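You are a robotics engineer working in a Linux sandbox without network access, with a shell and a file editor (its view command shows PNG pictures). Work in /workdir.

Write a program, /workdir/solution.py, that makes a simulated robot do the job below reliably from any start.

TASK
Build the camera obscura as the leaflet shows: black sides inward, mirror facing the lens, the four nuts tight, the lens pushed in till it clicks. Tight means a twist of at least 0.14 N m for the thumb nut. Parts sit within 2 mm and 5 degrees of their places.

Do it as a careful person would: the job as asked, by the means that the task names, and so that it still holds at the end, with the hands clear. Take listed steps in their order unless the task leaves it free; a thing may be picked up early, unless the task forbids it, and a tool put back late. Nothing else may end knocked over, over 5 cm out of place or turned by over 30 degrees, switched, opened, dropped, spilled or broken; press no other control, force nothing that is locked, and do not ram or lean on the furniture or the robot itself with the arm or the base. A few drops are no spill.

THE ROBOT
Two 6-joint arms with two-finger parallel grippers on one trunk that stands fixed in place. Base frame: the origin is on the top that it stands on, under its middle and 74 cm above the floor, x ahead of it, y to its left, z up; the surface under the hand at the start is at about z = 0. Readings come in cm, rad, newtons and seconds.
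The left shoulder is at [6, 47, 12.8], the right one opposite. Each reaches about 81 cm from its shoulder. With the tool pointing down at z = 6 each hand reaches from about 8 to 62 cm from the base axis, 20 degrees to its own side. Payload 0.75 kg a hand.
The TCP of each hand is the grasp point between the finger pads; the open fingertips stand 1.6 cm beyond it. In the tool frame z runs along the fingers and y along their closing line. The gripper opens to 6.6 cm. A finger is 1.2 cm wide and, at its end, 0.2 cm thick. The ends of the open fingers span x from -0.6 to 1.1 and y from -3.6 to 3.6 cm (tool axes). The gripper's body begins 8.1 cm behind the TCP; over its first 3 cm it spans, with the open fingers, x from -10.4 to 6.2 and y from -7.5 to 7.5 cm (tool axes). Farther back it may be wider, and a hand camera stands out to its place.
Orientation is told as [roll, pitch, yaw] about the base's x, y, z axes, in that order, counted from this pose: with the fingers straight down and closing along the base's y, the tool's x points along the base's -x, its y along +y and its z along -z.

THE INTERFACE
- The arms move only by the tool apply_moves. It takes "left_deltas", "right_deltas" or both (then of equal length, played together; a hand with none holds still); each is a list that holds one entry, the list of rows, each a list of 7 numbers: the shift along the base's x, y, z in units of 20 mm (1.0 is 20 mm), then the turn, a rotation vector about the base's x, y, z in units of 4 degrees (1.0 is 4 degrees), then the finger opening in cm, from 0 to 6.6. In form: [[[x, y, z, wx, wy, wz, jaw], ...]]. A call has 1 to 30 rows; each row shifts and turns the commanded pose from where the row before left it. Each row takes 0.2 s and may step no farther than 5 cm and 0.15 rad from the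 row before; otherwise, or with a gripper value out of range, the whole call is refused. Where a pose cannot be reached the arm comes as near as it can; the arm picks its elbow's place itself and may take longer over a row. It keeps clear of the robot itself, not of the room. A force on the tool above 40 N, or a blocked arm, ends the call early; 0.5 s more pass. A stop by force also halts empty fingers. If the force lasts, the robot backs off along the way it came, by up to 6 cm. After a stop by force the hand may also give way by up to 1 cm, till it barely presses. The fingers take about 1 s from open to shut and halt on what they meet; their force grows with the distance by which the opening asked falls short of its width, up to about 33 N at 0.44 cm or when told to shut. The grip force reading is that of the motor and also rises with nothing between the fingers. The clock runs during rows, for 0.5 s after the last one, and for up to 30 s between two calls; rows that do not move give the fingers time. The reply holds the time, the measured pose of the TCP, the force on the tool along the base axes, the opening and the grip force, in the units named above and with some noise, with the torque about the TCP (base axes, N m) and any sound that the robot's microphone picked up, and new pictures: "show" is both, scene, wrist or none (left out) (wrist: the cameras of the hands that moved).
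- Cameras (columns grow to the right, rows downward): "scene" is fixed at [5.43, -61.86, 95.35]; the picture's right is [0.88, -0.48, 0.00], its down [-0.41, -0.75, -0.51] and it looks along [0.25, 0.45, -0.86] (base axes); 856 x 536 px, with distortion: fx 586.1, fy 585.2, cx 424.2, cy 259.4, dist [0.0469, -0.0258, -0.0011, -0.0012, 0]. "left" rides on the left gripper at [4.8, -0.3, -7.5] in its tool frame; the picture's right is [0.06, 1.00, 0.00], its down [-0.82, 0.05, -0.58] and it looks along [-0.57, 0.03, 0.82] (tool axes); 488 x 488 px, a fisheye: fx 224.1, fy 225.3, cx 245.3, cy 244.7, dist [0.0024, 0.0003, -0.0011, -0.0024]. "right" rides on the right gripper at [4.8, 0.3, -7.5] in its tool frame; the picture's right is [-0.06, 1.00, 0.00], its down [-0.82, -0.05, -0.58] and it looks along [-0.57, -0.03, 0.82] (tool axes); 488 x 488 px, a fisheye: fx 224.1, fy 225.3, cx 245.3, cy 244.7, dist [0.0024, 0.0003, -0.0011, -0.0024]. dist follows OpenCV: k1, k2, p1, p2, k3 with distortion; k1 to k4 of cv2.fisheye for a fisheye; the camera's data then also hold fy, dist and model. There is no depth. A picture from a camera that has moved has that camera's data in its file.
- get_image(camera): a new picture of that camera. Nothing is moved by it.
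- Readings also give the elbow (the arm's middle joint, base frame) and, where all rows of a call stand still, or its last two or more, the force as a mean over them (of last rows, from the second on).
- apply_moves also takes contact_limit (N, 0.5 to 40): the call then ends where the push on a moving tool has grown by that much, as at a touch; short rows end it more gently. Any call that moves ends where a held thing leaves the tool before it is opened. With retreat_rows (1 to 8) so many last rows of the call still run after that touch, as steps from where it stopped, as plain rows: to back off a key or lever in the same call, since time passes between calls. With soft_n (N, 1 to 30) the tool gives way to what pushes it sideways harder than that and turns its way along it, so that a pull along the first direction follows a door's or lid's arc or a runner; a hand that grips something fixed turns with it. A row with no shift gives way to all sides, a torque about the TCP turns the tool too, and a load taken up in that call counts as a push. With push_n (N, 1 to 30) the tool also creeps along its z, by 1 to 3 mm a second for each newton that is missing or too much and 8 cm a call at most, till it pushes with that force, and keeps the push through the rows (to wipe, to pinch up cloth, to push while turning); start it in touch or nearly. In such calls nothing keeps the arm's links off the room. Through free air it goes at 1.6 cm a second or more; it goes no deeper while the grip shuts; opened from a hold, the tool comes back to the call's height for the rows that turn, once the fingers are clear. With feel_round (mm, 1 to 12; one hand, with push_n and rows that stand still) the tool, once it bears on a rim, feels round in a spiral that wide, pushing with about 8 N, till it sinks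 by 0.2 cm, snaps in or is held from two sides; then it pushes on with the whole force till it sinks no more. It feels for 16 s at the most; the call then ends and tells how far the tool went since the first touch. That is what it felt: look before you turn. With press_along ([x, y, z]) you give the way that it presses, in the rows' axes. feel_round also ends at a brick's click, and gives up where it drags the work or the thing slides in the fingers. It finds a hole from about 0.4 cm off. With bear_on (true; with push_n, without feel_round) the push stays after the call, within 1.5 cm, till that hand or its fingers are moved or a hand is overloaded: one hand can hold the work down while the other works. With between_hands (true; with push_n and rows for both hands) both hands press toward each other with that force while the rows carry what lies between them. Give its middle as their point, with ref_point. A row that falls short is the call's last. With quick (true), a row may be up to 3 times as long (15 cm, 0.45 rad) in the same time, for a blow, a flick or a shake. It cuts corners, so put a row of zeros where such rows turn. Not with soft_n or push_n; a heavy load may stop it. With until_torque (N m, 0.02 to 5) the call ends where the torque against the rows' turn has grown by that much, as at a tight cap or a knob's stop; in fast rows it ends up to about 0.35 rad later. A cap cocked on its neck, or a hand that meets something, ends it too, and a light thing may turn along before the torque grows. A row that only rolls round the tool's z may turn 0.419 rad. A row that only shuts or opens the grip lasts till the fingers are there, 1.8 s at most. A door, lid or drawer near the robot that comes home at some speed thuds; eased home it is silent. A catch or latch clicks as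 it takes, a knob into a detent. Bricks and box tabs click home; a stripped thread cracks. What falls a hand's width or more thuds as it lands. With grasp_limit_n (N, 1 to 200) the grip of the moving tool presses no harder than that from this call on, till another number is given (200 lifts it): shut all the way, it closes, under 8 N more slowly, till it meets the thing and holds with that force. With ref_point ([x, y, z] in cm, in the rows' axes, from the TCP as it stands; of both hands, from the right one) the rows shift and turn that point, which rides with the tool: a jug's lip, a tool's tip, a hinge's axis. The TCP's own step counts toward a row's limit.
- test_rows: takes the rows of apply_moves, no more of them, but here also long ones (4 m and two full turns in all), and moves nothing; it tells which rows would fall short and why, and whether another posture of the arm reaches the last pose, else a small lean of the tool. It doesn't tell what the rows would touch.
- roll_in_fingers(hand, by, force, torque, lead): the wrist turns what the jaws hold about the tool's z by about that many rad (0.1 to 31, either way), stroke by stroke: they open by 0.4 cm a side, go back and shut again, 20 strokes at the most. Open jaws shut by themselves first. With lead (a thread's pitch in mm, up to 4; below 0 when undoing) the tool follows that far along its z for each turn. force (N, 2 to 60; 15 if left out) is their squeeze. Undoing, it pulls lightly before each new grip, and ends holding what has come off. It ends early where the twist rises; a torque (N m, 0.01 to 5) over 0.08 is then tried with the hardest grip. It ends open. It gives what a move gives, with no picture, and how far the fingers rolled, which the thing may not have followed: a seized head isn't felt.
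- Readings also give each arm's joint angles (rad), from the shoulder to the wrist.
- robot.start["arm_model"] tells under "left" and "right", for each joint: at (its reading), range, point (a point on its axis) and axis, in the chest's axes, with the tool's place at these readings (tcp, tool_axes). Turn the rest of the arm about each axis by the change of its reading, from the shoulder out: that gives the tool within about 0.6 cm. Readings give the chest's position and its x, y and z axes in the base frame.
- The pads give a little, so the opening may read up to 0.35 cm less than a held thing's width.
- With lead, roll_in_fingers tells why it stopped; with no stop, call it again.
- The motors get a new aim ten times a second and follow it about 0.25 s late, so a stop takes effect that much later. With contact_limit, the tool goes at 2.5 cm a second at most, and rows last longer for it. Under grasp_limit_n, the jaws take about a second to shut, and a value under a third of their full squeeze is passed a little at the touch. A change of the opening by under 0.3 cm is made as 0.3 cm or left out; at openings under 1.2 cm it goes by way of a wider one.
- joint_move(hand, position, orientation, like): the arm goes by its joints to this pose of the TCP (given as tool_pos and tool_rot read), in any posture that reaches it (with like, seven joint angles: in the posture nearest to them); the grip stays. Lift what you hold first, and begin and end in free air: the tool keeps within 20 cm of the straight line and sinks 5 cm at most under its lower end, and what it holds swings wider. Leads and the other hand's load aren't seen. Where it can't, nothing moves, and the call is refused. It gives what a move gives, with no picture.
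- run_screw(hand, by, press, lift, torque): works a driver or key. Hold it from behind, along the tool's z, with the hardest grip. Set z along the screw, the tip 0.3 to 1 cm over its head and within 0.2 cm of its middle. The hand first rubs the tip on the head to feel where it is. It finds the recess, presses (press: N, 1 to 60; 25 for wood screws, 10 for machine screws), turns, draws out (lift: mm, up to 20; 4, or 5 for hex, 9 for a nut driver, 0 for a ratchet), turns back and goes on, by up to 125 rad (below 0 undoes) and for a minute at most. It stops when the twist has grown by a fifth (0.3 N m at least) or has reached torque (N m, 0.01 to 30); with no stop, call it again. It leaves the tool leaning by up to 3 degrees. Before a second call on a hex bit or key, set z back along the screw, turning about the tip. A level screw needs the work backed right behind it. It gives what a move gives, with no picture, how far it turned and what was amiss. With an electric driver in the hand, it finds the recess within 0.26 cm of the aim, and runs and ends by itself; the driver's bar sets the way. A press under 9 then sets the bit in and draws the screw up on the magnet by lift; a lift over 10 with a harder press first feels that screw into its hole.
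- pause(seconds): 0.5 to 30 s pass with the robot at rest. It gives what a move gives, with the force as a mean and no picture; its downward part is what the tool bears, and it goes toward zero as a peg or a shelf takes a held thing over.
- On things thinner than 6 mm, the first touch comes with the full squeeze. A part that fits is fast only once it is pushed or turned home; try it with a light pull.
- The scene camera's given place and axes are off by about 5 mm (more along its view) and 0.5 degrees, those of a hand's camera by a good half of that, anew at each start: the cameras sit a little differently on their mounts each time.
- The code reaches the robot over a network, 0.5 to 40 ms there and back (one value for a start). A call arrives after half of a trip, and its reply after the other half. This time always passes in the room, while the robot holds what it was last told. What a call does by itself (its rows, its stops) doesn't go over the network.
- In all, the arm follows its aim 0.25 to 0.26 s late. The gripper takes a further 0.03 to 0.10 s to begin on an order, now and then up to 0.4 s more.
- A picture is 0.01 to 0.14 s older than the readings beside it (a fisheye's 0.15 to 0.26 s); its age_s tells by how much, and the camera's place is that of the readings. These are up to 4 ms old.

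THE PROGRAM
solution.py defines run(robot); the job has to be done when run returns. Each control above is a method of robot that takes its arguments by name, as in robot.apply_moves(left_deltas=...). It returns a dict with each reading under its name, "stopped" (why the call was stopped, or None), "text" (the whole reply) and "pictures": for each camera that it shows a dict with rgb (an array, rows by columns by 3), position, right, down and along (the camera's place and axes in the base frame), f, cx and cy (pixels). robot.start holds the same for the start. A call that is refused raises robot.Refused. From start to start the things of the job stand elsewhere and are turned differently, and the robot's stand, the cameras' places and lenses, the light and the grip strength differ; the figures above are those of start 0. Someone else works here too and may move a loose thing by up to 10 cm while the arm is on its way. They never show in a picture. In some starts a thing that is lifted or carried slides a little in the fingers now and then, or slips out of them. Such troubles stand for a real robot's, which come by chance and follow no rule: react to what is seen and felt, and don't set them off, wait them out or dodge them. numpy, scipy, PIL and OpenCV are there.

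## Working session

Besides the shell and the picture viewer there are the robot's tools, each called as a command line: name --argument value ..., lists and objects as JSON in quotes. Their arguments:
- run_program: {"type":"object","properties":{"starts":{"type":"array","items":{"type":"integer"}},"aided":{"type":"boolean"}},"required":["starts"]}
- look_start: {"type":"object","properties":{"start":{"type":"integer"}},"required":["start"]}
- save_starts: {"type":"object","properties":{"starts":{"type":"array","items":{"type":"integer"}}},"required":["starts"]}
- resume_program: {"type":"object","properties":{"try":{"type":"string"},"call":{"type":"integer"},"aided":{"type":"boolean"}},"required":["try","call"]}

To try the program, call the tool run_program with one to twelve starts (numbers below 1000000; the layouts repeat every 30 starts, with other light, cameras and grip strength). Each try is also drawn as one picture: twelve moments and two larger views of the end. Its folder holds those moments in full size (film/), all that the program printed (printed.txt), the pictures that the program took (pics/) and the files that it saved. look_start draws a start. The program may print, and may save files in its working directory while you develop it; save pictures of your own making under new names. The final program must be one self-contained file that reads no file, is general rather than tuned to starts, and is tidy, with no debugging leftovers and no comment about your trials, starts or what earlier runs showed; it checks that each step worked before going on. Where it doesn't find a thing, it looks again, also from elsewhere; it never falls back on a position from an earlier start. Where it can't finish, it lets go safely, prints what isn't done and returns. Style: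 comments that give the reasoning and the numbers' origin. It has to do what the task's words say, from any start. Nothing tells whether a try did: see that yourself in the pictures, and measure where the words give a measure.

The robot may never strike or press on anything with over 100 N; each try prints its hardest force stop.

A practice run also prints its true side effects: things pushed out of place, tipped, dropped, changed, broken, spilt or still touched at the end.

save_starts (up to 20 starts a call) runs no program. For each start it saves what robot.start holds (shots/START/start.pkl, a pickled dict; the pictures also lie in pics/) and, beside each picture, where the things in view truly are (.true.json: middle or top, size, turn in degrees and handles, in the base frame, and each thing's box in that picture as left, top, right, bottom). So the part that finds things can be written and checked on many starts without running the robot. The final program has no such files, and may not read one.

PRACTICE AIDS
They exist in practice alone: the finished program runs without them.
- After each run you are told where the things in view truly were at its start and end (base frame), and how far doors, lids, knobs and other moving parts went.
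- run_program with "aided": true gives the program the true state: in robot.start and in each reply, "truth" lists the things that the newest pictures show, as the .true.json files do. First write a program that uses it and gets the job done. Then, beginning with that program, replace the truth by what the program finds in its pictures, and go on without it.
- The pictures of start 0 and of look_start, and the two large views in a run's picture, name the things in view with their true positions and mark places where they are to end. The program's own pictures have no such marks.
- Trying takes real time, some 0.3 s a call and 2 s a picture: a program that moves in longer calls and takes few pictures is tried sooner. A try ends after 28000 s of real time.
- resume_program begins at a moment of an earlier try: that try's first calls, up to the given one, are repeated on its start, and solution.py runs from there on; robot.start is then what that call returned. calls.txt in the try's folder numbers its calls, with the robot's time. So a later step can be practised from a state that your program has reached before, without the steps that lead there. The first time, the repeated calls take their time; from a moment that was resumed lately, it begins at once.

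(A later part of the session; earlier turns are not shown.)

```bash
cd /workdir; cat src/c_shapes.py src/e_find.py
```

```text
from b_arm import *

# ---------------------------------------------------------------- shapes

TABLE, WOOD, BRASS, BLACK, PALE, HOLE, ANY = range(7)
# Each stuff's usual colour as a share of the table's; ANY (the mirror, glass) may show anything.
TINT = np.array([[1, 1, 1], [.62, .42, .36], [.75, .6, .25], [.2, .21, .25], [.95, 1, 1.15], [.15, .1, .08], [0, 0, 0]])
# A solid is drawn out along one axis; its outline is given in the two that follow (y, z for x).
ALONG = {"x": np.eye(3)[:, [1, 2, 0]], "y": np.eye(3)[:, [2, 0, 1]], "z": np.eye(3)}


def following(points):
    return np.roll(points, -1, 0)


class Prism:
    """A convex outline drawn out from low to high; face is (direction, stuff) for one odd face."""

    def __init__(self, outline, low, high, stuff, axis="z", face=None, top=None):
        axes, count = ALONG[axis], len(outline)
        below = np.c_[outline, np.full(count, low)] @ axes.T
        above = np.c_[top or outline, np.full(count, high)] @ axes.T
        sides = unit(np.cross(following(below) - below, above - below))
        sides *= np.sign(sides[0] @ (below[0] - below.mean(0)))
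        self.normals = np.vstack([sides, -axes[:, 2], axes[:, 2]])
        self.levels = np.r_[(sides * below).sum(1), -low, high]
        self.stuff = np.full(count + 2, stuff)
        if face:
            self.stuff[np.argmax(self.normals @ face[0])] = face[1]
        self.lines = np.stack([np.vstack([below, above, below]), np.vstack([following(below), following(above), above])], 1)

    def hit(self, eye, rays):
        slope = self.normals @ rays.T
        reach = (self.levels - self.normals @ eye)[:, None] / np.where(np.abs(slope) < 1e-9, 1e-9, slope)
        enter = np.where(slope < 0, reach, -np.inf)
        face, near = enter.argmax(0), enter.max(0)
        met = (near > 0) & (near < np.where(slope < 0, np.inf, reach).min(0))
        return np.where(met, near, np.inf), self.normals[face], self.stuff[face]

    def distance(self, points):
        return (self.normals @ points.T - self.levels[:, None]).max(0)

    def outline(self, eye):
        return self.lines


class Rod:
    """A cylinder."""

    def __init__(self, middle, radius, low, high, stuff, axis="z"):
        self.axes, self.middle, self.stuff = ALONG[axis], np.array([*middle, 0.]), stuff
        self.radius, self.low, self.high = radius, low, high
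        angles = np.arange(24) * np.pi / 12
        rings = [self.point(angles, level) for level in (low, high)]
        self.lines = np.stack([np.vstack(rings), np.vstack([following(ring) for ring in rings])], 1)

    def point(self, angles, level):
        local = np.c_[self.radius * np.cos(angles), self.radius * np.sin(angles), np.full(len(angles), level)]
        return (local + self.middle) @ self.axes.T

    def hit(self, eye, rays):
        eye, rays = eye @ self.axes - self.middle, rays @ self.axes
        a, b = np.square(rays[:, :2]).sum(1) + 1e-12, rays[:, :2] @ eye[:2]
        square = b * b - a * (eye[:2] @ eye[:2] - self.radius ** 2)
        root = np.sqrt(np.maximum(square, 0))
        ends = np.array([[self.low - eye[2]], [self.high - eye[2]]]) / np.where(np.abs(rays[:, 2]) < 1e-9, 1e-9, rays[:, 2])
        side, near = (-b - root) / a, np.maximum((-b - root) / a, ends.min(0))
        met = (square > 0) & (near > 0) & (near < np.minimum((root - b) / a, ends.max(0)))
        normals = np.where((side >= near)[:, None], (eye + near[:, None] * rays) * [1, 1, 0] / self.radius,
                           -np.sign(rays) * [0, 0, 1])
        return np.where(met, near, np.inf), normals @ self.axes.T, np.full(len(rays), self.stuff)

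    def distance(self, points):
        points = points @ self.axes - self.middle
        return np.maximum(norm(points[:, :2]) - self.radius, np.maximum(self.low - points[:, 2], points[:, 2] - self.high))

    def outline(self, eye):
        x, y, _ = eye @ self.axes - self.middle
        if np.hypot(x, y) < 1.2 * self.radius:
            return self.lines
        grazing = np.arctan2(y, x) + np.array([1, -1]) * np.arccos(self.radius / np.hypot(x, y))
        return np.vstack([self.lines, np.stack([self.point(grazing, self.low), self.point(grazing, self.high)], 1)])


def spread(lines, lengths, step):
    """Points along these lines, one for each step of the given lengths, and the lines' directions there."""
    ends = np.cumsum(lengths)
    places = np.arange(step / 2, ends[-1], step)
    which = np.searchsorted(ends, places)
    way = lines[which, 1] - lines[which, 0]
    return lines[which, 1] - way * ((ends[which] - places) / lengths[which])[:, None], unit(way)


class Shape:
    def __init__(self, *solids):
        self.solids = solids
        lines = np.vstack([solid.lines for solid in solids])
        self.low, self.high = lines.min((0, 1)), lines.max((0, 1))
        self.middle = (self.low + self.high) / 2
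        self.radius = norm(lines - self.middle).max()
        self.skin = spread(lines, norm(lines[:, 1] - lines[:, 0]), max(.4, self.radius / 20))[0]

    def distance(self, points):
        """At most the points' distance from the shape; below zero inside it."""
        return np.min([solid.distance(points) for solid in self.solids], 0)


class Thing:
    pivot = EYE

    def __init__(self, shape, T, name=""):
        self.shape, self.T, self.name = shape, T, name

    @property
    def middle(self):
        return at(self.T, self.shape.middle)

    @property
    def members(self):
        return [self]

    def put(self, T):
        self.T = T


class Group:
    """Things that move as one, in the frame of the first."""
    pivot = EYE

    def __init__(self, *members):
        self.members = list(members)

    @property
    def T(self):
        return self.members[0].T

    def put(self, T):
        change = twist(untwist(T @ inv(self.T)))
        for member in self.members:
            member.T = change @ member.T


def corners(x, y):
    x, y = [(-a, a) if np.isscalar(a) else a for a in (x, y)]
    return [(x[0], y[0]), (x[1], y[0]), (x[1], y[1]), (x[0], y[1])]


def box(x, y, z, stuff, **more):
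    """x and y are spans, or half widths about zero."""
    return Prism(corners(x, y), *z, stuff, **more)


def fence(x, inner, outer, z, stuff):
    """Four walls round a square whose middle is at this x."""
    return [box((x - outer, x + outer), y, z, stuff) for y in ((-outer, -inner), (inner, outer))] + \
           [box((x + a, x + b), inner, z, stuff) for a, b in ((-outer, -inner), (inner, outer))]


def panel(half):
    return box(half, .2, (0, PANEL_HEIGHT), WOOD, face=((0, 1, 0), BLACK))


# The kit's parts, measured in close pictures. Each has z = 0 at its underside. The base's -x is the lens end.
RODS = [(7.2, 4.3), (7.2, -4.3), (-7.2, -4.3), (-7.2, 4.3)]
FLOOR, POCKET, ROD_TOP, PANEL_HEIGHT, BORE, WINDOW, KNOB = 1.8, 1.4, 11., 7.6, 3.8, 2., -3.65
BASE = Shape(box(9.5, 6.4, (0, POCKET), WOOD), box(9.25, 6.15, (POCKET, FLOOR), WOOD), box(6, 4, (FLOOR, FLOOR + .01), BLACK),
             *fence(WINDOW, 2.77, 3.07, (FLOOR, 2.2), BRASS), *[Rod(place, .2, FLOOR, ROD_TOP, BRASS) for place in RODS])
MIRROR = Shape(Prism([(0, -2.7), (0, 2.7), (6.2, 2.7), (.9, -2.7)], -2.7, 2.7, BLACK, "y"),
               Prism([(1, -2.56), (6.02, 2.56), (6.08, 2.56), (1.06, -2.56)], -2.5, 2.5, ANY, "y"))
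POST = Shape(*[box(x, y, (0, 8), WOOD) for x, y in (  # grooved on its +x and +y faces
    ((-1.1, .6), (-1.1, .6)), ((.6, 1.1), (-1.1, -.25)), ((-1.1, -.25), (.6, 1.1)), ((.6, 1.1), (.25, 1.1)), ((.25, .6), (.6, 1.1)))],
    Rod((0, 0), .3, -.005, 8.005, HOLE))
SIDE, END = Shape(panel(6.55)), Shape(panel(3.65))
BOARD = Shape(panel(3.65), Rod((BORE, 0), 1.8, -1.2, -.2, BRASS, "y"), Rod((BORE, 0), 1.53, -1.205, .205, ANY, "y"))
PLATE = Shape(*[box(x, y, (0, .8), WOOD) for x, y in (
    ((-8.3, -.6), 5.4), ((4.6, 8.3), 5.4), ((-.6, 4.6), (2.6, 5.4)), ((-.6, 4.6), (-5.4, -2.6)))],
    *fence(WINDOW, 2.98, 3.23, (.8, 1.32), BRASS), Rod((KNOB, 0), .88, 1.4, 2.75, BRASS),
    *[Rod(place, .3, .75, .805, HOLE) for place in RODS])
NUT = Shape(Rod((0, 0), 1, 0, 1.2, BRASS), Rod((0, 0), .23, 1.1, 1.205, HOLE))
SCREEN = Shape(*fence(0, 2.5, 2.9, (0, 1.4), WOOD), box(2.5, 2.5, (0, .8), PALE))
HOOD = Shape(box((-3.6, -3.33), 3.6, (0, 5.5), BLACK), box((3.33, 3.6), 3.33, (0, 2.15), BLACK),
             *[Prism([(0, -3.33), (0, 3.6), (2, 3.6), (5.5, -1.3), (5.5, -3.33)], *y, BLACK, "y") for y in ((-3.6, -3.33), (3.33, 3.6))])
STAND = Shape(box(3, 3, (0, .75), WOOD), *[box(3, y, (.75, 1.8), WOOD) for y in ((.26, 1.16), (-1.16, -.26))])
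# The lens alone has its origin on its axis, where the spigot begins.
LENS = Shape(Rod((0, 0), 1.85, -2.8, 0, BRASS, "x"), Rod((0, 0), 1.95, -3.5, -2.8, BRASS, "x"),
             Rod((0, 0), 1.45, 0, 1.18, BRASS, "x"), Rod((0, 0), 1.59, -3.505, -3.4, BLACK, "x"))
CRADLE = Shape(box((-3.8, .3), 2.8, (0, .6), WOOD), *[box((-3.8, .3), y, (.6, 1.62), WOOD) for y in ((2.04, 2.8), (-2.8, -2.04))])
# The leaflet is an A3 sheet on a wedge, with 1 cm to spare. It is told by its three rows of four brown drawings.
LEAFLET = Shape(Prism([(0, -1), (0, 15), (28, 15), (28, 13.5)], -22.2, 22.2, ANY, "y"))
DRAWN_AT = (3.1, 10.7, 18.6)
DRAWINGS = Shape(*[box((.52 * z - .3, .52 * z + .3), (y - 2, y + 2), (z - 1, z + 1), WOOD) for z in DRAWN_AT for y in (-15.3, -5, 5, 15.6)])

# The robot, as far as it hides things or could touch them.
TIP = 1.7  # how far the fingers end beyond the TCP
RAIL = box((-4, 3), 8, (-11, -7.9), ANY)  # what the hand's own camera sees of the palm
RAIL_SHAPE = Shape(RAIL)
PALM = Shape(box((-10.4, 6.2), 7.5, (-12, -8.1), ANY), box((3.6, 6), 1.6, (-8.1, -7), ANY), box((-8, 5), 5, (-24, -12), ANY))
LINKS = Shape(box((-3.5, 4), 5.5, (-4, UPPER_ARM + 4), ANY)), Shape(box(4, 4.5, (-4, FOREARM + 3), ANY))
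ARM_FOOT = Shape(Rod((0, 0), 11.3, 0, 2, ANY), Rod((0, 0), 7.5, 2, 16, ANY), box((-17, 0), 5, (0, 8), ANY))
MAST = Shape(Rod((0, 0), 4.9, 0, 4.5, ANY), Rod((0, 0), 4.2, 4.5, 6.5, ANY), Rod((0, 0), 3.1, 6.5, 12.5, ANY))
POLE = Shape(Prism(corners((-2, 1.5), 1.7), 10, 60, ANY, top=corners((-19, -15.5), 1.7)))  # leans back from the mast


def fingers(gap):
    """The two tapered blades, and the thicker roots behind them."""
    blades, roots = [], []
    for side in (1, -1):
        def section(x, y):
            return corners(x, side * (gap / 2 + np.array(y)))
        blades.append(Prism(section((-2.36, 1.94), (.585, 2.73)), -4.3, TIP, BLACK, top=section((-.23, .76), (0, .18))))
        roots.append(Prism(section((-2.5, 3.45), (.2, 2.9)), -8.2, -4.3, ANY, top=section((-2.5, 3.3), (.2, 2.8))))
    return blades, roots


@functools.cache
def finger_shape(gap):
    return Shape(*sum(fingers(gap), []))


def hand_parts(tool, gap):
    return [Thing(finger_shape(round(gap, 1)), tool, "fingers"), Thing(PALM, tool, "palm")]


def arm_parts(arm, q):
    return [Thing(shape, shift(*arm.shoulder) @ T, "arm") for shape, T in zip(LINKS, links(q))]


def clearance(movers, obstacles, far=4.):
    """About the least distance between two sets of things, as far as it is under far."""
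    for mover, obstacle in itertools.product(movers, obstacles):
        if norm(mover.middle - obstacle.middle) < mover.shape.radius + obstacle.shape.radius + far:
            for a, b in ((mover, obstacle), (obstacle, mover)):
                points = at(inv(a.T) @ b.T, b.shape.skin)
                near = points[((points > a.shape.low - far) & (points < a.shape.high + far)).all(1)]
                if len(near):
                    far = min(far, a.shape.distance(near).min())
    return far


def lowest(thing):
    return at(thing.T, thing.shape.skin)[:, 2].min()
from d_vision import *

# ---------------------------------------------------------------- finding things

CELL = .5  # the search grid, cm
COARSE = np.stack(np.meshgrid(*[np.arange(1., 488, 3)] * 2), -1).reshape(-1, 2)  # every third pixel
EDGE = ANY + 1
# How well what is seen (columns: table, wood, brass, black, pale, an edge) suits what is expected (rows).
SUITS = np.array([[1, 0, 0, 0, .6, 0], [0, 1, .5, .5, 0, 0], [0, .4, 1, .2, 0, 0], [0, .3, .1, 1, 0, 0], [.4, 0, 0, 0, 1, 0],
                  [0, 1, .5, 1, 0, 0], [.7, .6, .8, .7, .8, 0], [0, 0, 0, 0, 0, 1]], np.float32)
ON_TABLE = np.array([3, 3, .03, .002, .002, .5])  # how far a thing on the table may shift and turn in a fit
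IN_STAND = np.array([3, 3, .05, .03, .004, .5])  # a panel can lean in its slot


def ramp(value, low, high):
    return np.clip((value - low) / (high - low), 0, 1)


def stuff_seen(view):
    """For each pixel, how much it looks like table, wood, brass, black, pale glass and an edge."""
    def hues(colour):
        return np.log(colour[..., 0] / colour[..., 1]), np.log(colour[..., 1] / colour[..., 2]), colour[..., 1]

    colour = (cv2.GaussianBlur(view.rgb.astype(np.float32), (0, 0), .6) + 4) / (view.white + 4)
    # The lamps differ in colour, so the table's own tint is followed across the picture.
    red, yellow, light = hues(colour[::8, ::8])
    plain = ((np.abs(red) < .1) & (np.abs(yellow) < .2) & (light > .6)).astype(np.float32)
    tint = (cv2.GaussianBlur(colour[::8, ::8] * plain[..., None], (0, 0), 6) + .01) / (cv2.GaussianBlur(plain, (0, 0), 6) + .01)[..., None]
    red, yellow, light = hues(colour / cv2.resize(tint, colour.shape[:2]))
    brass = ramp(yellow - red, .08, .25) * ramp(yellow, .15, .3)
    wood = ramp(red, .08, .18) * (1 - brass)
    black = ramp(light, .48, .33) * (1 - brass - wood)
    pale = ramp(yellow, -.04, -.1) * ramp(light, .7, .85) * (1 - brass - wood)
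    edge = ramp(cv2.morphologyEx(np.log(light), cv2.MORPH_GRADIENT, np.ones((5, 5))), .12, .4)
    return np.stack([1 - wood - brass - black - pale, wood, brass, black, pale, edge], -1)


def apart(a, b):
    return norm(a.middle - b.middle) > (5 if a.name == b.name == "stand" else 1.5) and clearance([a], [b], 0) > -.3


class Search:
    """Finds things in a few views. What is found, or known beforehand, is left out of later searches."""

    def __init__(self, views, known):
        self.views, self.known = views, []
        self.stuff = {view: (stuff_seen(view) * 255).astype(np.uint8) for view in views}
        self.rays = {view: view.rays(COARSE).astype(np.float32) for view in views}
        self.unexplained = {view: view.shows(COARSE) for view in views}
        for view in views:
            self.hide(view, [view.hand, *view.robot])
        self.add(*known)

    def hide(self, view, things):
        covered = (cast(things, view.eye, self.rays[view])[3] >= 0).reshape(163, 163).astype(np.uint8)
        self.unexplained[view] &= cv2.dilate(covered, np.ones((3, 3))).ravel() == 0

    def add(self, *things):
        self.known += things
        for view in self.views:
            self.hide(view, things)

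    def layer(self, xs, ys, z):
        """For each stuff, how well the points at this height suit it, over all views that see them."""
        points = np.stack(np.broadcast_arrays(xs[None], ys[:, None], z), -1).astype(np.float32)
        total = np.tile(np.float32([.12, .03, .03, .03, .03, .03]), (*points.shape[:2], 1))
        for view in self.views:
            near = (30 / norm(points - view.eye)) ** 2
            some = near > .25
            pixels = np.clip(view.project(points[some]) + .5, 0, 487).astype(int)
            weight = near[some] * self.unexplained[view][pixels[:, 1] // 3 * 163 + pixels[:, 0] // 3] / 255
            total[some] += self.stuff[view][pixels[:, 1], pixels[:, 0]] * weight[:, None]
        return (total / total[..., :5].sum(2, keepdims=True)) @ SUITS.T

    def guesses(self, kind, middle, half, count):
        """The likeliest frames for a thing of this kind in that rectangle, from slices through its shape."""
        pad = kind.pad
        xs, ys = [np.arange(-int(h / CELL) - pad, int(h / CELL) + pad + 1) * CELL + m for m, h in zip(middle, half)]
        score = np.zeros((len(kind.yaws), len(ys), len(xs)), np.float32)
        for z, stencils in kind.stencils.items():
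            suits = cv2.split(self.layer(xs, ys, z + kind.rest[2, 3]))
            for number, stuff, stencil in stencils:
                score[number] += cv2.filter2D(suits[stuff], -1, stencil)
        score, found = score[:, pad:-pad, pad:-pad], []
        for _ in range(count):
            k, j, i = np.unravel_index(score.argmax(), score.shape)
            found.append((score[k, j, i], flat(xs[pad + i], ys[pad + j], kind.yaws[k]) @ kind.rest))
            score[np.abs(wrap(kind.yaws - kind.yaws[k])) < .4, max(j - 4, 0):j + 5, max(i - 4, 0):i + 5] = 0
        return found

    def cover(self, thing, view):
        """Over the unexplained pixels that the thing would cover: their number, how they suit it, and how the table."""
        _, _, stuff, which = cast([thing], view.eye, self.rays[view])
        some = (which == 0) & self.unexplained[view]
        x, y = COARSE[some].astype(int).T
        seen = self.stuff[view][y, x] / 255
        return np.array([some.sum(), (seen * SUITS[stuff[some]]).sum(), seen[:, TABLE].sum()])

    def judge(self, part):
        """Fits a guess to the edges in its best views. Gives how well it then suits them (0 to 1), and how much it explains."""
        covers = {view: self.cover(part, view)[0] for view in self.views if norm(part.middle - view.eye) < 55}
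        views = [view for view in sorted(covers, key=covers.get)[-6:] if covers[view] > 8]
        edges = adjust(views, {part: part.kind.play}, self.known + part.support(), (6, 4, 2.5, 1.5))
        count, suited, bare = sum([self.cover(part, view) for view in views], np.array([1, 0, 0]))
        part.marks = agreement(edges), suited / count  # dev
        return (2 * agreement(edges) + suited / count) / 3, suited - bare

    def find(self, kinds, middle, half):
        """One part for each entry of kinds, as far as they show. Kinds that look alike compete for what is seen."""
        judged, found, wanted = [], [], list(kinds)
        for kind in dict.fromkeys(kinds):
            for score, T in self.guesses(kind, middle, half, kind.tries * kinds.count(kind) + 2):
                parts = [Part(kind, T @ about(2, turned)) for turned in kind.turns if score > .45]
                judged += [(*self.judge(part), part) for part in parts]
                for part in parts: part.score = score  # dev
        for mark, _, part in sorted(judged, key=lambda entry: -entry[0] * (entry[1] if len(set(kinds)) > 1 else 1)):
            whole = [part, *part.support()]
            if mark > .55 and part.kind in wanted and all(apart(thing, other) for thing in whole for other in self.known):
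                found.append(part)
                wanted.remove(part.kind)
                self.add(*whole)
        self.judged = judged  # dev
        return found

    def riddles(self, count, fixed):
        """The places on the table that look least like bare table, though nothing known is there."""
        xs, ys = [np.arange(m - h, m + h, CELL) for m, h in zip(TABLE_MIDDLE, TABLE_HALF)]
        points = np.stack(np.broadcast_arrays(xs[None], ys[:, None], .7), -1)
        odd = 1 - self.layer(xs, ys, .7)[..., TABLE]
        for thing in self.known + fixed:
            odd[thing.shape.distance(at(inv(thing.T), points.reshape(-1, 3))).reshape(odd.shape) < 1.5] = 0
        odd, found = cv2.GaussianBlur(odd, (0, 0), 1.5), []
        for _ in range(count):
            found.append(points[np.unravel_index(odd.argmax(), odd.shape)] + [0, 0, 2])
            odd[norm(points[..., :2] - found[-1][:2]) < 9] = 0
        return found


class Part(Thing):
    def __init__(self, kind, T):
        super().__init__(kind.shape, T, kind.name)
        self.kind = kind

    def support(self):
        """The stand or cradle that it comes in."""
        return [Thing(self.kind.stand, flat(*self.T[:2, 3], yaw_of(self.T)), "stand")] if self.kind.stand else []


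class Kind:
    """A kind of part: its shape, the heights at which slices tell it best, and the turn after which these look the same.

    turns are those that only its edges or faces tell apart; height is where it rests in its stand.
    """

    def __init__(self, name, shape, slices, period=360, turns=(0,), count=1, stand=None, height=0, play=ON_TABLE, tries=4, edges=False):
        self.name, self.shape, self.slices, self.turns, self.count = name, shape, slices, np.multiply(turns, DEG), count
        self.stand, self.rest, self.play, self.tries, self.edges = stand, shift(z=height), play, tries, edges
        self.yaws = np.arange(0, period, min(30, 5 * max(1, round(12 / shape.radius)))) * DEG
        self.pad = int((norm(np.maximum(-shape.low, shape.high)[:2]) + 2) / CELL)

    def stencils(self):
        """For each slice, turn and stuff: where that stuff belongs. The part, its upper edges and the table round it count alike."""
        grid = np.stack(np.meshgrid(*[np.arange(-self.pad, self.pad + 1) * CELL] * 2), -1).reshape(-1, 2)
        wires = self.shape.skin[self.shape.distance(self.shape.skin + [0, 0, .1]) > .03]
        stencils = {z: [] for z in self.slices}
        for number, yaw in enumerate(self.yaws):
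            masks = []
            for z in self.slices:
                points = at(about(2, -yaw), np.c_[grid, np.full(len(grid), z)])
                distance, stuff = np.full(len(grid), np.inf), np.full(len(grid), -1)
                for solid in self.shape.solids:
                    gap = solid.distance(points)
                    distance, stuff = np.minimum(distance, gap), np.where(gap < .1, np.ravel(solid.stuff)[0], stuff)
                stuff[(distance > .6) & (distance < 1.7)] = TABLE
                if self.edges:
                    stuff[norm(points[:, None] - wires).min(1) < .36] = EDGE
                masks += [(z, one, stuff == one) for one in np.unique(stuff[stuff >= 0])]
            groups = [one if one in (TABLE, EDGE) else WOOD for _, one, _ in masks]
            for (z, one, mask), group in zip(masks, groups):
                total = len(set(groups)) * sum(other.sum() for (_, _, other), its in zip(masks, groups) if its == group)
                stencils[z].append((number, one, (mask / total).reshape(2 * self.pad + 1, -1).astype(np.float32)))
        return stencils


PANELS = dict(period=180, turns=(0, 180), stand=STAND, height=.8, play=IN_STAND, tries=3, edges=True)
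KINDS = {kind.name: kind for kind in (
    Kind("base", BASE, (FLOOR,)),
    Kind("top plate", PLATE, (.75,), period=180, turns=(0, 180), tries=2),
    Kind("side panel", SIDE, (6.5, 7.55), count=2, **PANELS),
    Kind("lens board", BOARD, (6.5, 7.55), **PANELS),
    Kind("end panel", END, (6.5, 7.55), **PANELS),
    Kind("hood", HOOD, (1.8, 4.8)),
    Kind("mirror block", MIRROR, (.85, 2.6, 4.4, 6.1), tries=6, edges=True),
    Kind("lens", LENS, (0, 1), stand=CRADLE, height=2.55, play=np.array([3, 3, .05, .001, .005, .5]), tries=8),
    Kind("screen", SCREEN, (.75,), period=90),
    Kind("post", POST, (2, 7.5), period=90, count=4),
    Kind("nut", NUT, (.8,), period=1, count=4, tries=2))}
PRINT = Kind("leaflet", DRAWINGS, DRAWN_AT)
PRINT.yaws = np.arange(-20, 21, 2) * DEG  # it faces the robot
# Large, clear things are sought first; each line's kinds are sought together.
FAMILIES = [["top plate"], ["hood"], ["lens"], ["post"], ["side panel", "lens board", "end panel"], ["screen"], ["mirror block"], ["nut"]]
TABLE_MIDDLE, TABLE_HALF = (32, 0), (39.5, 70)


def sight_base(view):
    """The base as this one picture shows it, in the camera's own axes, however wrongly that is placed; or None."""
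    kind = KINDS["base"]
    # Within about 40 degrees of straight down, the camera's unknown tilt hardly changes how the base looks.
    score, T = Search([view], []).guesses(kind, view.eye[:2], (26, 26), 1)[0]
    fits = []
    for half_turn in (EYE, about(2, np.pi)) if score > .66 else ():
        base = Part(kind, T @ half_turn)
        edges = adjust([view], {base: np.array([2, 2, 2, .08, .08, .1])}, [], (12, 9, 6, 4, 2.5, 1.5))
        if edges and edges[0].strong.sum() > 200 and agreement(edges) > .55:
            fits.append((agreement(edges), inv(view.T) @ base.T))
    return max(fits, key=lambda fit: fit[0], default=(0, None))[1]


def calibrate(views, sightings):
    """Finds the arms' errors that make all sightings of the base agree, and gives the base."""
    def alike(A, B):
        return norm(offset(A, B)[:3]) < 7 and norm(offset(A, B)[3:]) < 15 * DEG

    frames = [view.T @ T for view, T in sightings.items()]
    usual = max(frames, key=lambda A: sum(alike(A, B) for B in frames))
    base = Part(KINDS["base"], flat(*usual[:2, 3], yaw_of(usual)))
    good = [view for view, T in zip(sightings, frames) if alike(T, usual)]
    for view in good:  # each camera starts where it sees the base rightly; the fit shares that out among the joints
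        view.slack = untwist(twist(view.slack) @ inv(view.T) @ base.T @ inv(sightings[view]))
        view.place()
    adjust(good, {base: ON_TABLE}, [], (6, 4, 3, 2, 1.5), calibrate=True)
    for view in views:
        view.place()
    return base
```

```bash
cd /workdir; cat src/f_rig.py src/g_survey.py src/h_plan.py
```

```text
from e_find import *

# ---------------------------------------------------------------- moving


class Trouble(Exception):
    """A step did not work."""


FINE = np.array([.6, 1.5, .8, 1.5, 1.5, 2]) * 1e-3  # a joint this near its goal is left alone (about 0.4 mm each)
HOME = np.array([0, -.35, 1.75, 0, 1.74, 0])  # the hand 28 cm ahead of its shoulder, pointing down from 28 cm
STRAIGHT = np.arctan2(ELBOW_OUT, UPPER_ARM)  # the elbow's reading when the arm is stretched


def strain(q):
    """How awkward a posture is: 0 when easy, infinite when too near a joint's end or full stretch."""
    if q is None or (q < LOW + .07).any() or (q > HIGH - .07).any() or q[2] < STRAIGHT + 20 * DEG or q[4] < .3:
        return np.inf
    return (max(0, STRAIGHT + 50 * DEG - q[2]) / (15 * DEG)) ** 2 + (max(0, abs(q[3]) - .9) / .5) ** 2


def raised(q, height):
    """The posture with the wrist that much higher, drawn in as far as reach demands."""
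    T = links(q)[2]
    wrist = T[:3, 3] - HAND * T[:3, 2]
    top = wrist[2] + height
    radius = min(norm(wrist[:2]), np.sqrt(max(max(norm(wrist), 57) ** 2 - top ** 2, 100)))
    higher = joint_angles(shift(*(unit(wrist[:2]) * radius - wrist[:2]), height) @ T)
    if higher is None:
        return q
    higher[5] = q[5] + wrap(higher[5] - q[5])
    return np.clip(higher, LOW + .07, HIGH - .07)


def detour(start, goal, free):
    """Grows random trees of free moves from both ends, upward and toward the drawn-in posture, till they meet."""
    trees, dice = ([[start]], [[goal]]), np.random.default_rng(0)
    for side in (0, 1) * 150:
        chain = trees[side][dice.integers(len(trees[side]))]
        via = raised(chain[-1], dice.uniform(0, 8))
        via = via + dice.uniform(0, 1) ** 2 * (HOME - via) * [.3, 1, 1, 1, 1, 0] + dice.normal(0, [.1, .04, .06, .06, .06, .3])
        if (via > LOW + .07).all() and (via < HIGH - .07).all() and strain(via) < np.inf and free([chain[-1], via]):
            trees[side].append(chain + [via])
            other = min(trees[1 - side], key=lambda other: norm((other[-1] - via) * [3, 3, 2, 1, 1, .5]))
            if free([via, other[-1]]):
                way = (chain + [via] + other[::-1])[::1 - 2 * side]
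                for k in range(len(way) - 2, 0, -1):
                    if free([way[k - 1], way[k + 1]]):
                        del way[k]
                return way
    return None


class Rig:
    """The robot with its two arms, and the things that it has to keep clear of."""

    def __init__(self, robot):
        self.robot, self.reply, self.things = robot, robot.start, []
        self.floor = ROD_TOP  # till all things are found, the hands stay above the tallest
        self.left, self.right = self.arms = [Arm(name, robot.start) for name in ("left", "right")]
        self.fixed = [Thing(MAST, EYE, "mast"), Thing(POLE, EYE, "mast"), *[Thing(ARM_FOOT, shift(*arm.shoulder[:2]), "foot") for arm in self.arms]]

    def other(self, arm):
        return self.right if arm is self.left else self.left

    def call(self, control, **arguments):
        self.reply = getattr(self.robot, control)(**arguments)
        for arm in self.arms:
            arm.note(self.reply)
        return self.reply

    def send(self, aims, still=0, show="none", **options):
        """Takes each arm's motors through its list of aims. False if the call was stopped."""
        count = max(map(len, aims.values())) + still
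        rows = {arm: (arm.rows(path) + [[0] * 6 + [arm.jaw]] * count)[:count] for arm, path in aims.items()}
        for first in range(0, count, 30):
            deltas = {arm.name + "_deltas": [some[first:first + 30]] for arm, some in rows.items()}
            reply = self.call("apply_moves", show=show if first + 30 >= count else "none", **deltas, **options)
            if reply["stopped"] or "out of reach" in reply["text"]:
                print("   stop:", [line[:150] for line in reply["text"].split("\n") if not line.startswith(("left", "right", "chest", "clock", "stops"))])  # dev
                for arm in aims:
                    arm.aim = arm.q + droop(arm.q)
                return False
        for arm, path in aims.items():
            arm.aim = path[-1] if len(path) else arm.aim
        return True

    def follow(self, paths, free=True, **options):
        """Moves along joint paths, each aim leading its joint by what friction holds back.

        The aim drifts a little with every row. In free air it is therefore reckoned anew from where the joints stop,
        and a joint that falls short after turning back shows that its dead zone is wider than thought.
        """
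        before, aims, ways = {arm: arm.q for arm in paths}, {}, {}
        for arm, path in paths.items():
            ways[arm] = np.clip(np.diff([arm.q, *path], axis=0) * len(path) / FINE / 1.5, -1, 1)
            ways[arm] *= np.abs(ways[arm]) > .66
            aims[arm] = path + ways[arm] * arm.stick(path[-1])
        done = self.send(aims, **options)
        for arm, path in paths.items():
            way, short = ways[arm][-1], path[-1] - arm.q
            sliding = (np.abs(arm.q - before[arm]) > FINE) & (np.abs(way) == 1) & done & free
            if len(path) < 4:
                arm.play = np.maximum(arm.play + .12 * sliding * (way == -arm.heading) * np.clip(short * way, -.008, .008), .001)
            arm.heading = np.where(sliding, way, arm.heading * (way == 0))
            if done and free:
                lead = arm.stick(arm.q)
                arm.aim = np.where(sliding, arm.aim - short * (1 if len(path) > 1 else .6), np.clip(arm.aim, arm.q - lead, arm.q + lead))
        return done

    def line(self, arm, T, step=1.5):
        """Joint angles along the straight way to a pose."""
        start = arm.pose()
        way = offset(start, T)
        count = int(max(norm(way[:3]) / step, norm(way[3:]) / .1)) + 1
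        path = [arm.angles(moved(start, way * (k + 1) / count)) for k in range(count)]
        if any(q is None or (q < LOW).any() or (q > HIGH).any() or abs(q[5] - arm.q[5]) > 2 for q in path):
            raise Trouble("a straight move is out of reach")

    def glide(self, arm, T, step=1.5, **options):
        return self.follow({arm: self.line(arm, T, step)}, **options)

    def approach(self, arm, T, point, spare=.006, **options):
        """A short move to pose T. If the shoulder, by far the stickiest joint, would turn by less than spare, it
        rests, and the other joints bring this point of the tool to its place."""
        path = self.line(arm, T)
        if len(path) == 1 and abs(path[0, 1] - arm.q[1]) < spare:
            joints, weight, here = [0, 2, 3, 4, 5], np.repeat([1, 6], 3), arm.pose() @ shift(*point)
            levers = np.array([offset(here, arm.pose(arm.q + step) @ shift(*point)) for step in 1e-5 * np.eye(6)[joints]]) / 1e-5
            change = np.linalg.lstsq((levers * weight).T, offset(here, T @ shift(*point)) * weight, rcond=.02)[0]
            path = np.array([arm.q + np.insert(change, 1, 0)])
        return self.follow({arm: path}, **options)

    def settle(self, arm, T, within=.1, point=(0, 0, 0), rounds=8):
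        """Corrects in free air till that point of the tool is so near its place; in height twice as much is let pass."""
        for _ in range(rounds):
            miss = (at(arm.pose(), point) - at(T, point)) * [1, 1, .5]
            if norm(miss) < within and norm(offset(arm.pose(), T)[3:]) < .4 * DEG + within / 20:
                return True
            self.approach(arm, T, point)
        return False

    def relax(self, arm):
        """Aims the motors at where the joints are, after a control that has moved their aim by itself."""
        before = arm.q
        self.call("joint_move", hand=arm.name, position=self.reply[arm.name + "_tool_pos"],
                  orientation=self.reply[arm.name + "_tool_rot"], like=self.reply[arm.name + "_joint angles"])
        arm.aim = before + droop(before)

    def grip(self, arm, opening, still=1, **options):
        arm.jaw = opening
        return self.send({arm: []}, still, **options)

    def body(self, arm, q, gap=None):
        """The hand and what it holds."""
        tool = arm.pose(q)
        held = [Thing(arm.load.shape, tool @ arm.hold, arm.load.name)] if arm.load else []
        return hand_parts(tool, arm.gap if gap is None else gap) + held

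    def robot_parts(self, arm):
        """What this arm's hand and camera have to reckon with of the robot."""
        other = self.other(arm)
        return self.fixed + arm_parts(other, other.q) + self.body(other, other.q)

    def room(self, arm, q, far=4.):
        """How far the hand, its load and the forearm are from everything in this posture."""
        body, (upper, fore) = self.body(arm, q), arm_parts(arm, q)
        obstacles = self.things + self.robot_parts(arm)
        far = clearance(body, obstacles + [upper], min(far, min(map(lowest, body)) - self.floor))
        return clearance([fore], obstacles, far)

    def sweep(self, arm, postures, pace=1.):
        """Joint angles, row by row, straight through these postures: 3.5 cm or 0.12 rad a row at most."""
        path = []
        for a, b in zip(postures, postures[1:]):
            poses = [links(q)[2] for q in np.linspace(a, b, 7)]
            ways = np.array([offset(*pair) for pair in zip(poses, poses[1:])]) * 6 / pace
            path += list(np.linspace(a, b, int(max(norm(ways[:, :3]).max() / 3.5, norm(ways[:, 3:]).max() / .12)) + 2)[1:])

    def route(self, arm, goal):
        """A way to this posture that keeps 2.5 cm from things, or as far as its nearer end allows."""
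        start = arm.q
        ends = [(links(q)[2][:3, 3], self.room(arm, q, 2.5)) for q in (start, goal)]

        def clear(q):
            need = min(2.5, *[room - .15 + .15 * norm(links(q)[2][:3, 3] - place) for place, room in ends])
            return self.room(arm, q, need) >= need

        def free(way):
            path = self.sweep(arm, way)
            return all(clear(q) for q in path[::2]) and all(clear(q) for q in path[1::2])

        ways = [[start, goal], *[[start, raised(start, h), raised(goal, h), goal] for h in (4, 8, 13, 19)]]
        way = next(filter(free, ways), None) or detour(start, goal, free)
        if way is None:
            raise Trouble("no clear way for the " + arm.name + " arm")
        return self.sweep(arm, way, .8 if arm.load else 1)

    def travel(self, arm, goal, **options):
        if not self.follow({arm: self.route(arm, goal)}, **options):
            raise Trouble("the " + arm.name + " arm was stopped on its way")

    def park(self, arm):
        if np.abs(arm.q - HOME)[:5].max() > .2:
            self.travel(arm, np.r_[HOME[:5], arm.q[5]])

    def view(self, arm):
        """The view in the last reply."""
        robot = [part for part in self.robot_parts(arm) if part.name not in KINDS]
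        return View(arm, self.reply["pictures"][arm.name], robot + arm_parts(arm, arm.q)[:1])

    def snap(self, arm):
        self.send({arm: []}, 1, "wrist")
        return self.view(arm)

    def vantage(self, arm, point, distance, yaw):
        """An easy, clear posture with that point in the open part of the picture, the hand turned about so."""
        outward, choices = unit(np.r_[point[:2] - arm.shoulder[:2], 0]), []
        for lean, extra in itertools.product((0, 12, 24, 36, 48), (0, .3, -.3)):
            axes = turn(np.cross(outward, [0, 0, 1]) * lean * DEG) @ (about(2, yaw + extra) @ DOWN)[:3, :3]
            eye = point - distance * axes @ unit(np.array([-.08, 0, 1]))
            q = arm.angles(frame(eye - axes @ arm.mount[:3, 3], axes))
            choices.append((strain(q) + (lean / 25) ** 2 + abs(extra), q))
        for cost, q in sorted(choices, key=lambda choice: choice[0]):
            if cost < np.inf and self.room(arm, q) >= 3:
                return q
        return None

    def look_at(self, arm, point, distance, roll=0.):
        """A list with a view of that point, or an empty one if the arm cannot get there."""
        q = self.vantage(arm, point, distance, np.arctan2(*(point - arm.shoulder)[1::-1]) - roll)
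        try:
            return [] if q is None else [self.look_from(arm, q)]
        except Trouble:
            return []

    def look_from(self, arm, q):
        # A picture is up to 0.26 s old, so the hand rests for two rows first.
        self.travel(arm, q, still=2, show="wrist")
        return self.view(arm)
from f_rig import *

# ---------------------------------------------------------------- the survey

# Where the left hand looks from at first (the right one mirrors it): x, y, z, then yaw and two leans in degrees.
# All lie above the parts and short of the leaflet. The turns vary widely so that each joint's error shows.
SWEEP = [(4, 22, 24, -20, 0, 0), (17, 11, 24, -110, 0, 10), (26, -1, 24, -60, -20, 0), (35, 5, 24, 20, -10, 18),
         (33, 14, 21, -120, 10, -15), (41, 25, 24, -80, 0, -15), (28, 26, 27, -20, -10, 10), (16, 24, 24, 30, 5, -10),
         (24, 35, 24, -15, -5, 0), (36, 41, 23, -60, -10, -10), (31, 54, 25, 30, 10, 5)]
FAR = [(55, 27), (52, 52)]  # looked at once the leaflet's place is known


class Surveyor(Rig):
    def sweep_views(self, extra):
        """One hand sweeps outward while the other sweeps inward."""
        def posture(arm, x, y, z, yaw, pitch, roll):
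            return arm.angles(flat(x, arm.side * y, arm.side * (yaw + extra) * DEG, z) @ DOWN @ about(1, pitch * DEG) @ about(0, arm.side * roll * DEG))

        self.park(self.right)
        views = []
        for places in zip(SWEEP, SWEEP[::-1]):
            self.follow({arm: self.sweep(arm, [arm.q, posture(arm, *place)]) for arm, place in zip(self.arms, places)}, still=2, show="wrist")
            views += [self.view(arm) for arm in self.arms]
        return views

    def find_base(self):
        """Finds the base and the leaflet, and with the base a first calibration of the arms. Gives all views taken."""
        def sight(views):
            return {view: seen for view in views for seen in [sight_base(view)] if seen is not None}

        for extra in (0, 35):
            views = self.sweep_views(extra)
            for arm in self.arms:
                centre_camera(arm, [view for view in views if view.arm is arm])
            sightings = sight(views)
            if sightings:
                break
        else:
            raise Trouble("the base is nowhere to be seen")
        self.base = calibrate(views, sightings)
        self.things = [self.base, self.find_leaflet(views)]
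        for arm in (self.right, self.left):
            self.park(self.other(arm))
            for roll in np.array([130, 60, -60, -130, 0]) * DEG * np.sign(arm.q[5]):
                if sum(view.arm is arm for view in sightings) < 6:
                    more = self.look_at(arm, at(self.base.T, (0, 0, 2)), 28, roll)
                    views += more
                    sightings.update(sight(more))
            for x, y in FAR:
                views += self.look_at(arm, np.array([x, arm.side * y, 0]), 30)
        self.base = calibrate(views, sightings)
        self.things = [self.base, self.find_leaflet(views)]
        return views

    def find_leaflet(self, views):
        return Thing(LEAFLET, Search(views, [self.base]).guesses(PRINT, (53, 0), (18, 40), 1)[0][1], "leaflet")

    def parts(self, name=None):
        return [thing for thing in self.things if isinstance(thing, Part) and name in (None, thing.name)]

    def missing(self, names):
        return [KINDS[name] for name in names for _ in range(KINDS[name].count - len(self.parts(name)))]

    def survey(self):
        """Finds all parts. What the views leave unexplained is looked at again, from nearer and from other sides."""
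        views = self.find_base()
        self.views = views  # dev
        lacking, looks = None, 0
        while lacking != []:
            search = Search(views, self.things)
            found = [part for family in FAMILIES for part in search.find(self.missing(family), TABLE_MIDDLE, TABLE_HALF)]
            self.things = search.known
            loose, lacking = {part: part.kind.play for part in self.parts()}, self.missing(KINDS)
            edges = adjust(views, loose, [thing for thing in self.things if thing not in loose], (4, 3, 2, 1.5), calibrate=True)
            print("survey", looks, len(views), "agree %.2f" % agreement(edges), "missing", [kind.name[:6] for kind in lacking])  # dev
            if lacking and not found:  # otherwise the better calibration may be enough
                if looks == 3:
                    raise Trouble("not found: " + ", ".join(kind.name for kind in lacking))
                looks += 1
                for point in search.riddles(min(len(lacking), 3) + looks, self.fixed):
                    arm = self.left if point[1] > 0 else self.right
                    self.park(self.other(arm))
                    for roll in (-90, 10):
                        views += self.look_at(arm, point, 24, (roll + 40 * looks) * DEG)
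        self.floor = 0
from g_survey import *

# ---------------------------------------------------------------- grasps and seats

LEANS = (0, 15, -15, 30, -30, 45, -45, 60, -60)  # about the closing line, which keeps the pads flat on a part's faces


def pinch(x, y, z, yaw=0, lean=0):
    """The tool in a part's frame, its pads round x, y and its fingertips down to z. At yaw 0 they close along y."""
    tool = flat(x, y, yaw * DEG) @ DOWN @ about(1, lean * DEG) @ shift(z=-1)
    return shift(z=z - at(tool, [(-.23, 0, TIP), (.76, 0, TIP)])[:, 2].min()) @ tool


class Handling:
    """How a kind of part is taken: its width there, the opening to come with, how far it rises to get free, and its grasps.

    places lists x, y, z, yaw and a cost; each also counts with the hand turned half round, and at each lean.
    """

    def __init__(self, width, opening, rise, places, leans=LEANS):
        self.width, self.opening, self.rise, self.loose = width, opening, rise, min(width + 1.3, OPEN)
        self.grasps = [(pinch(x, y, z, yaw + half, lean), cost + (lean / 35) ** 2)
                       for x, y, z, yaw, cost in places for half in (0, 180) for lean in leans]


HANDLING = {
    "mirror block": Handling(5.4, OPEN, 2, [(1, 0, 1.6, 0, 0)]),
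    "post": Handling(2.2, 4, 2, [(0, 0, 5.4, yaw, 0) for yaw in (0, 90)]),
    "side panel": Handling(.4, 2.4, 2.5, [(0, 0, 5.2, 0, 0)]),
    "end panel": Handling(.4, 2.4, 2.5, [(0, 0, 5.2, 0, 0)]),
    "lens board": Handling(.4, 2.4, 2.5, [(0, 0, 5.9, 0, 0)]),
    "top plate": Handling(1.8, 3.6, 2, [(KNOB, 0, 1.15, yaw, 0) for yaw in range(0, 180, 30)], LEANS[:7]),
    "nut": Handling(2, 3.8, 2, [(0, 0, .2, yaw, 0) for yaw in range(0, 180, 30)]),
    "screen": Handling(5.8, OPEN, 2, [(0, 0, .65, yaw, 0) for yaw in (0, 90)]),
    "hood": Handling(.27, 2.2, 2, [(-3.46, 0, 3.1, 90, 0), (-1.3, 3.46, 3, 0, .3), (-1.3, -3.46, 3, 0, .3)]),
    "lens": Handling(3.7, 5.4, 3, [(-1.7, 0, -.7, 0, 0)])}


class Gate:
    """A rim on the way into a seat: the part's height when it rests on it, and how the part is held to pass it.

    ways are the shifts and turns of the part that it takes to miss, each of the size that just misses.
    """

    def __init__(self, level, ways, pose=EYE):
        self.level, self.ways, self.pose = level, np.array(ways), pose


def sideways(play, axes=(0, 1), lever=None):
    """Ways to miss a hole with that much play; with the lever of its corners, also by turning."""
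    return [play * np.eye(6)[axis] for axis in axes] + ([1.3 * play / lever * np.eye(6)[5]] if lever else [])


def grooves(half, tilt):
    """A panel goes in askew: one corner first and only half into its groove, then, pushed along, the other one.

    So each corner has to find its groove in one direction only.
    """
    askew, drop = about(1, tilt * DEG), half * np.sin(tilt * DEG)
    return [Gate(PANEL_HEIGHT + drop, sideways(.05, (1,)), shift(-.2) @ askew),
            Gate(PANEL_HEIGHT - drop, [[0, .025, 0, 0, 0, -.025 / half]], shift(.1) @ askew)]


class Seat:
    """Where a part belongs on the base, and the gates by which it comes in. turns are those that leave it the same."""

    def __init__(self, name, T, gates, turns=(0,), axis=2):
        self.name, self.frames, self.gates = name, [T @ about(axis, angle * DEG) for angle in turns], gates
        self.out, self.depth = np.array([0, 0, 1.] if axis == 2 else [-1., 0, 0]), gates[0].level


TOP = POCKET + 8  # of the posts and panels
DECK = TOP + .8  # of the top plate
# The leaflet's steps in their order; the seats of one step may be filled in any order.
STEPS = [
    [Seat("mirror block", shift(WINDOW, 0, FLOOR), [Gate(.4, sideways(.07, lever=2.7))])],
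    [Seat("post", flat(*place, yaw * DEG, POCKET), [Gate(ROD_TOP - POCKET, sideways(.1)), Gate(FLOOR - POCKET, sideways(.04))])
     for place, yaw in zip(RODS, (180, 90, 0, -90))],
    [Seat("side panel", flat(0, y, yaw * DEG, FLOOR), grooves(6.55, 3.5)) for y, yaw in ((-4.3, 0), (4.3, 180))],
    [Seat("end panel", flat(7.2, 0, 90 * DEG, FLOOR), grooves(3.65, 5.5))],
    [Seat("lens board", flat(-7.2, 0, -90 * DEG, FLOOR), grooves(3.65, 5.5))],
    [Seat("top plate", shift(z=TOP), [Gate(ROD_TOP - TOP, sideways(.08, lever=8.4))])],
    [Seat("nut", shift(*place, DECK), [Gate(ROD_TOP - DECK, sideways(.05))], range(0, 360, 30)) for place in RODS],
    [Seat("screen", shift(WINDOW, 0, DECK), [Gate(.52, sideways(.08, lever=2.9))], (0, 90, 180, 270))],
    [Seat("hood", shift(WINDOW, 0, DECK), [Gate(1.4, sideways(.4)), Gate(.52, sideways(.09, lever=3.3))])],
    [Seat("lens", shift(-8.4, 0, FLOOR + BORE), [Gate(1.18, sideways(.06, (1, 2)))], (0, 15, -15, 30, -30), axis=0)]]


class Goal:
    """A frame for a part, the way out from there till it is free, and the seat, if it is one."""

    def __init__(self, T, away, seat=None):
        self.T, self.away, self.seat = T, away, seat


class Planner(Surveyor):
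    def goals(self, seats):
        return [Goal(self.base.T @ T, self.base.T[:3, :3] @ seat.out * (seat.depth + 1), seat) for seat in seats for T in seat.frames]

    def stretch(self, arm, tool, away):
        """How awkward it is to have the tool there and to move it that far away."""
        near, far = arm.angles(tool), arm.angles(shift(*away) @ tool)
        cost = max(strain(near), strain(far))
        return cost + (abs(near[5]) > 2.8) if cost < np.inf and abs(near[5] - far[5]) < 1 else np.inf

    def tightness(self, arm, tool, gap, part, T):
        """What it costs to have the hand there, by how near it comes to things. The part lies at T."""
        fingers, palm = hand_parts(tool, gap)
        upper, fore = arm_parts(arm, arm.angles(tool))
        others = [thing for thing in self.things if thing is not part] + self.fixed
        loose = [thing for thing in others if thing not in self.built and thing.name != "stand"]
        room = min(clearance([palm, fore], others + [Thing(part.shape, T)], min(2, lowest(palm))), clearance([palm], [upper], 2),
                   clearance([fingers], loose, 2) + .3, 6 * clearance([fingers], others, .4))
        return (2 - room) ** 2 if room > .6 else np.inf

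    def choices(self, part, T, goals):
        """Ways to carry the part from T to one of the goals, as (cost, arm, grasp, goal), not yet checked for room."""
        handling, found = HANDLING[part.name], []
        for arm, (grasp, cost) in itertools.product(self.arms, handling.grasps):
            cost += self.stretch(arm, T @ grasp, (0, 0, handling.rise))
            for goal in goals if cost < np.inf else ():
                # A nut is run down by rolling the hand, so the fingers have to stand along its axis.
                if not (goal.seat and part.name == "nut" and grasp[2, 2] > -.999):
                    found.append((cost + self.stretch(arm, goal.T @ grasp, goal.away), arm, grasp, goal))
        return sorted((choice for choice in found if choice[0] < np.inf), key=lambda choice: choice[0])

    def plan(self, part, T, goals):
        """The easiest of those ways that has room for the hand at both ends."""
        handling, best, taking = HANDLING[part.name], (np.inf, None, None, None), {}
        for cost, arm, grasp, goal in self.choices(part, T, goals):
            if cost >= best[0] - .2:
                break
            if (arm, id(grasp)) not in taking:
                taking[arm, id(grasp)] = self.tightness(arm, T @ grasp, handling.opening, part, T)
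            cost += taking[arm, id(grasp)]
            if cost < best[0]:
                cost += self.tightness(arm, goal.T @ grasp, handling.loose, part, goal.T)
            if cost < best[0]:
                best = cost, arm, grasp, goal
        return best
```

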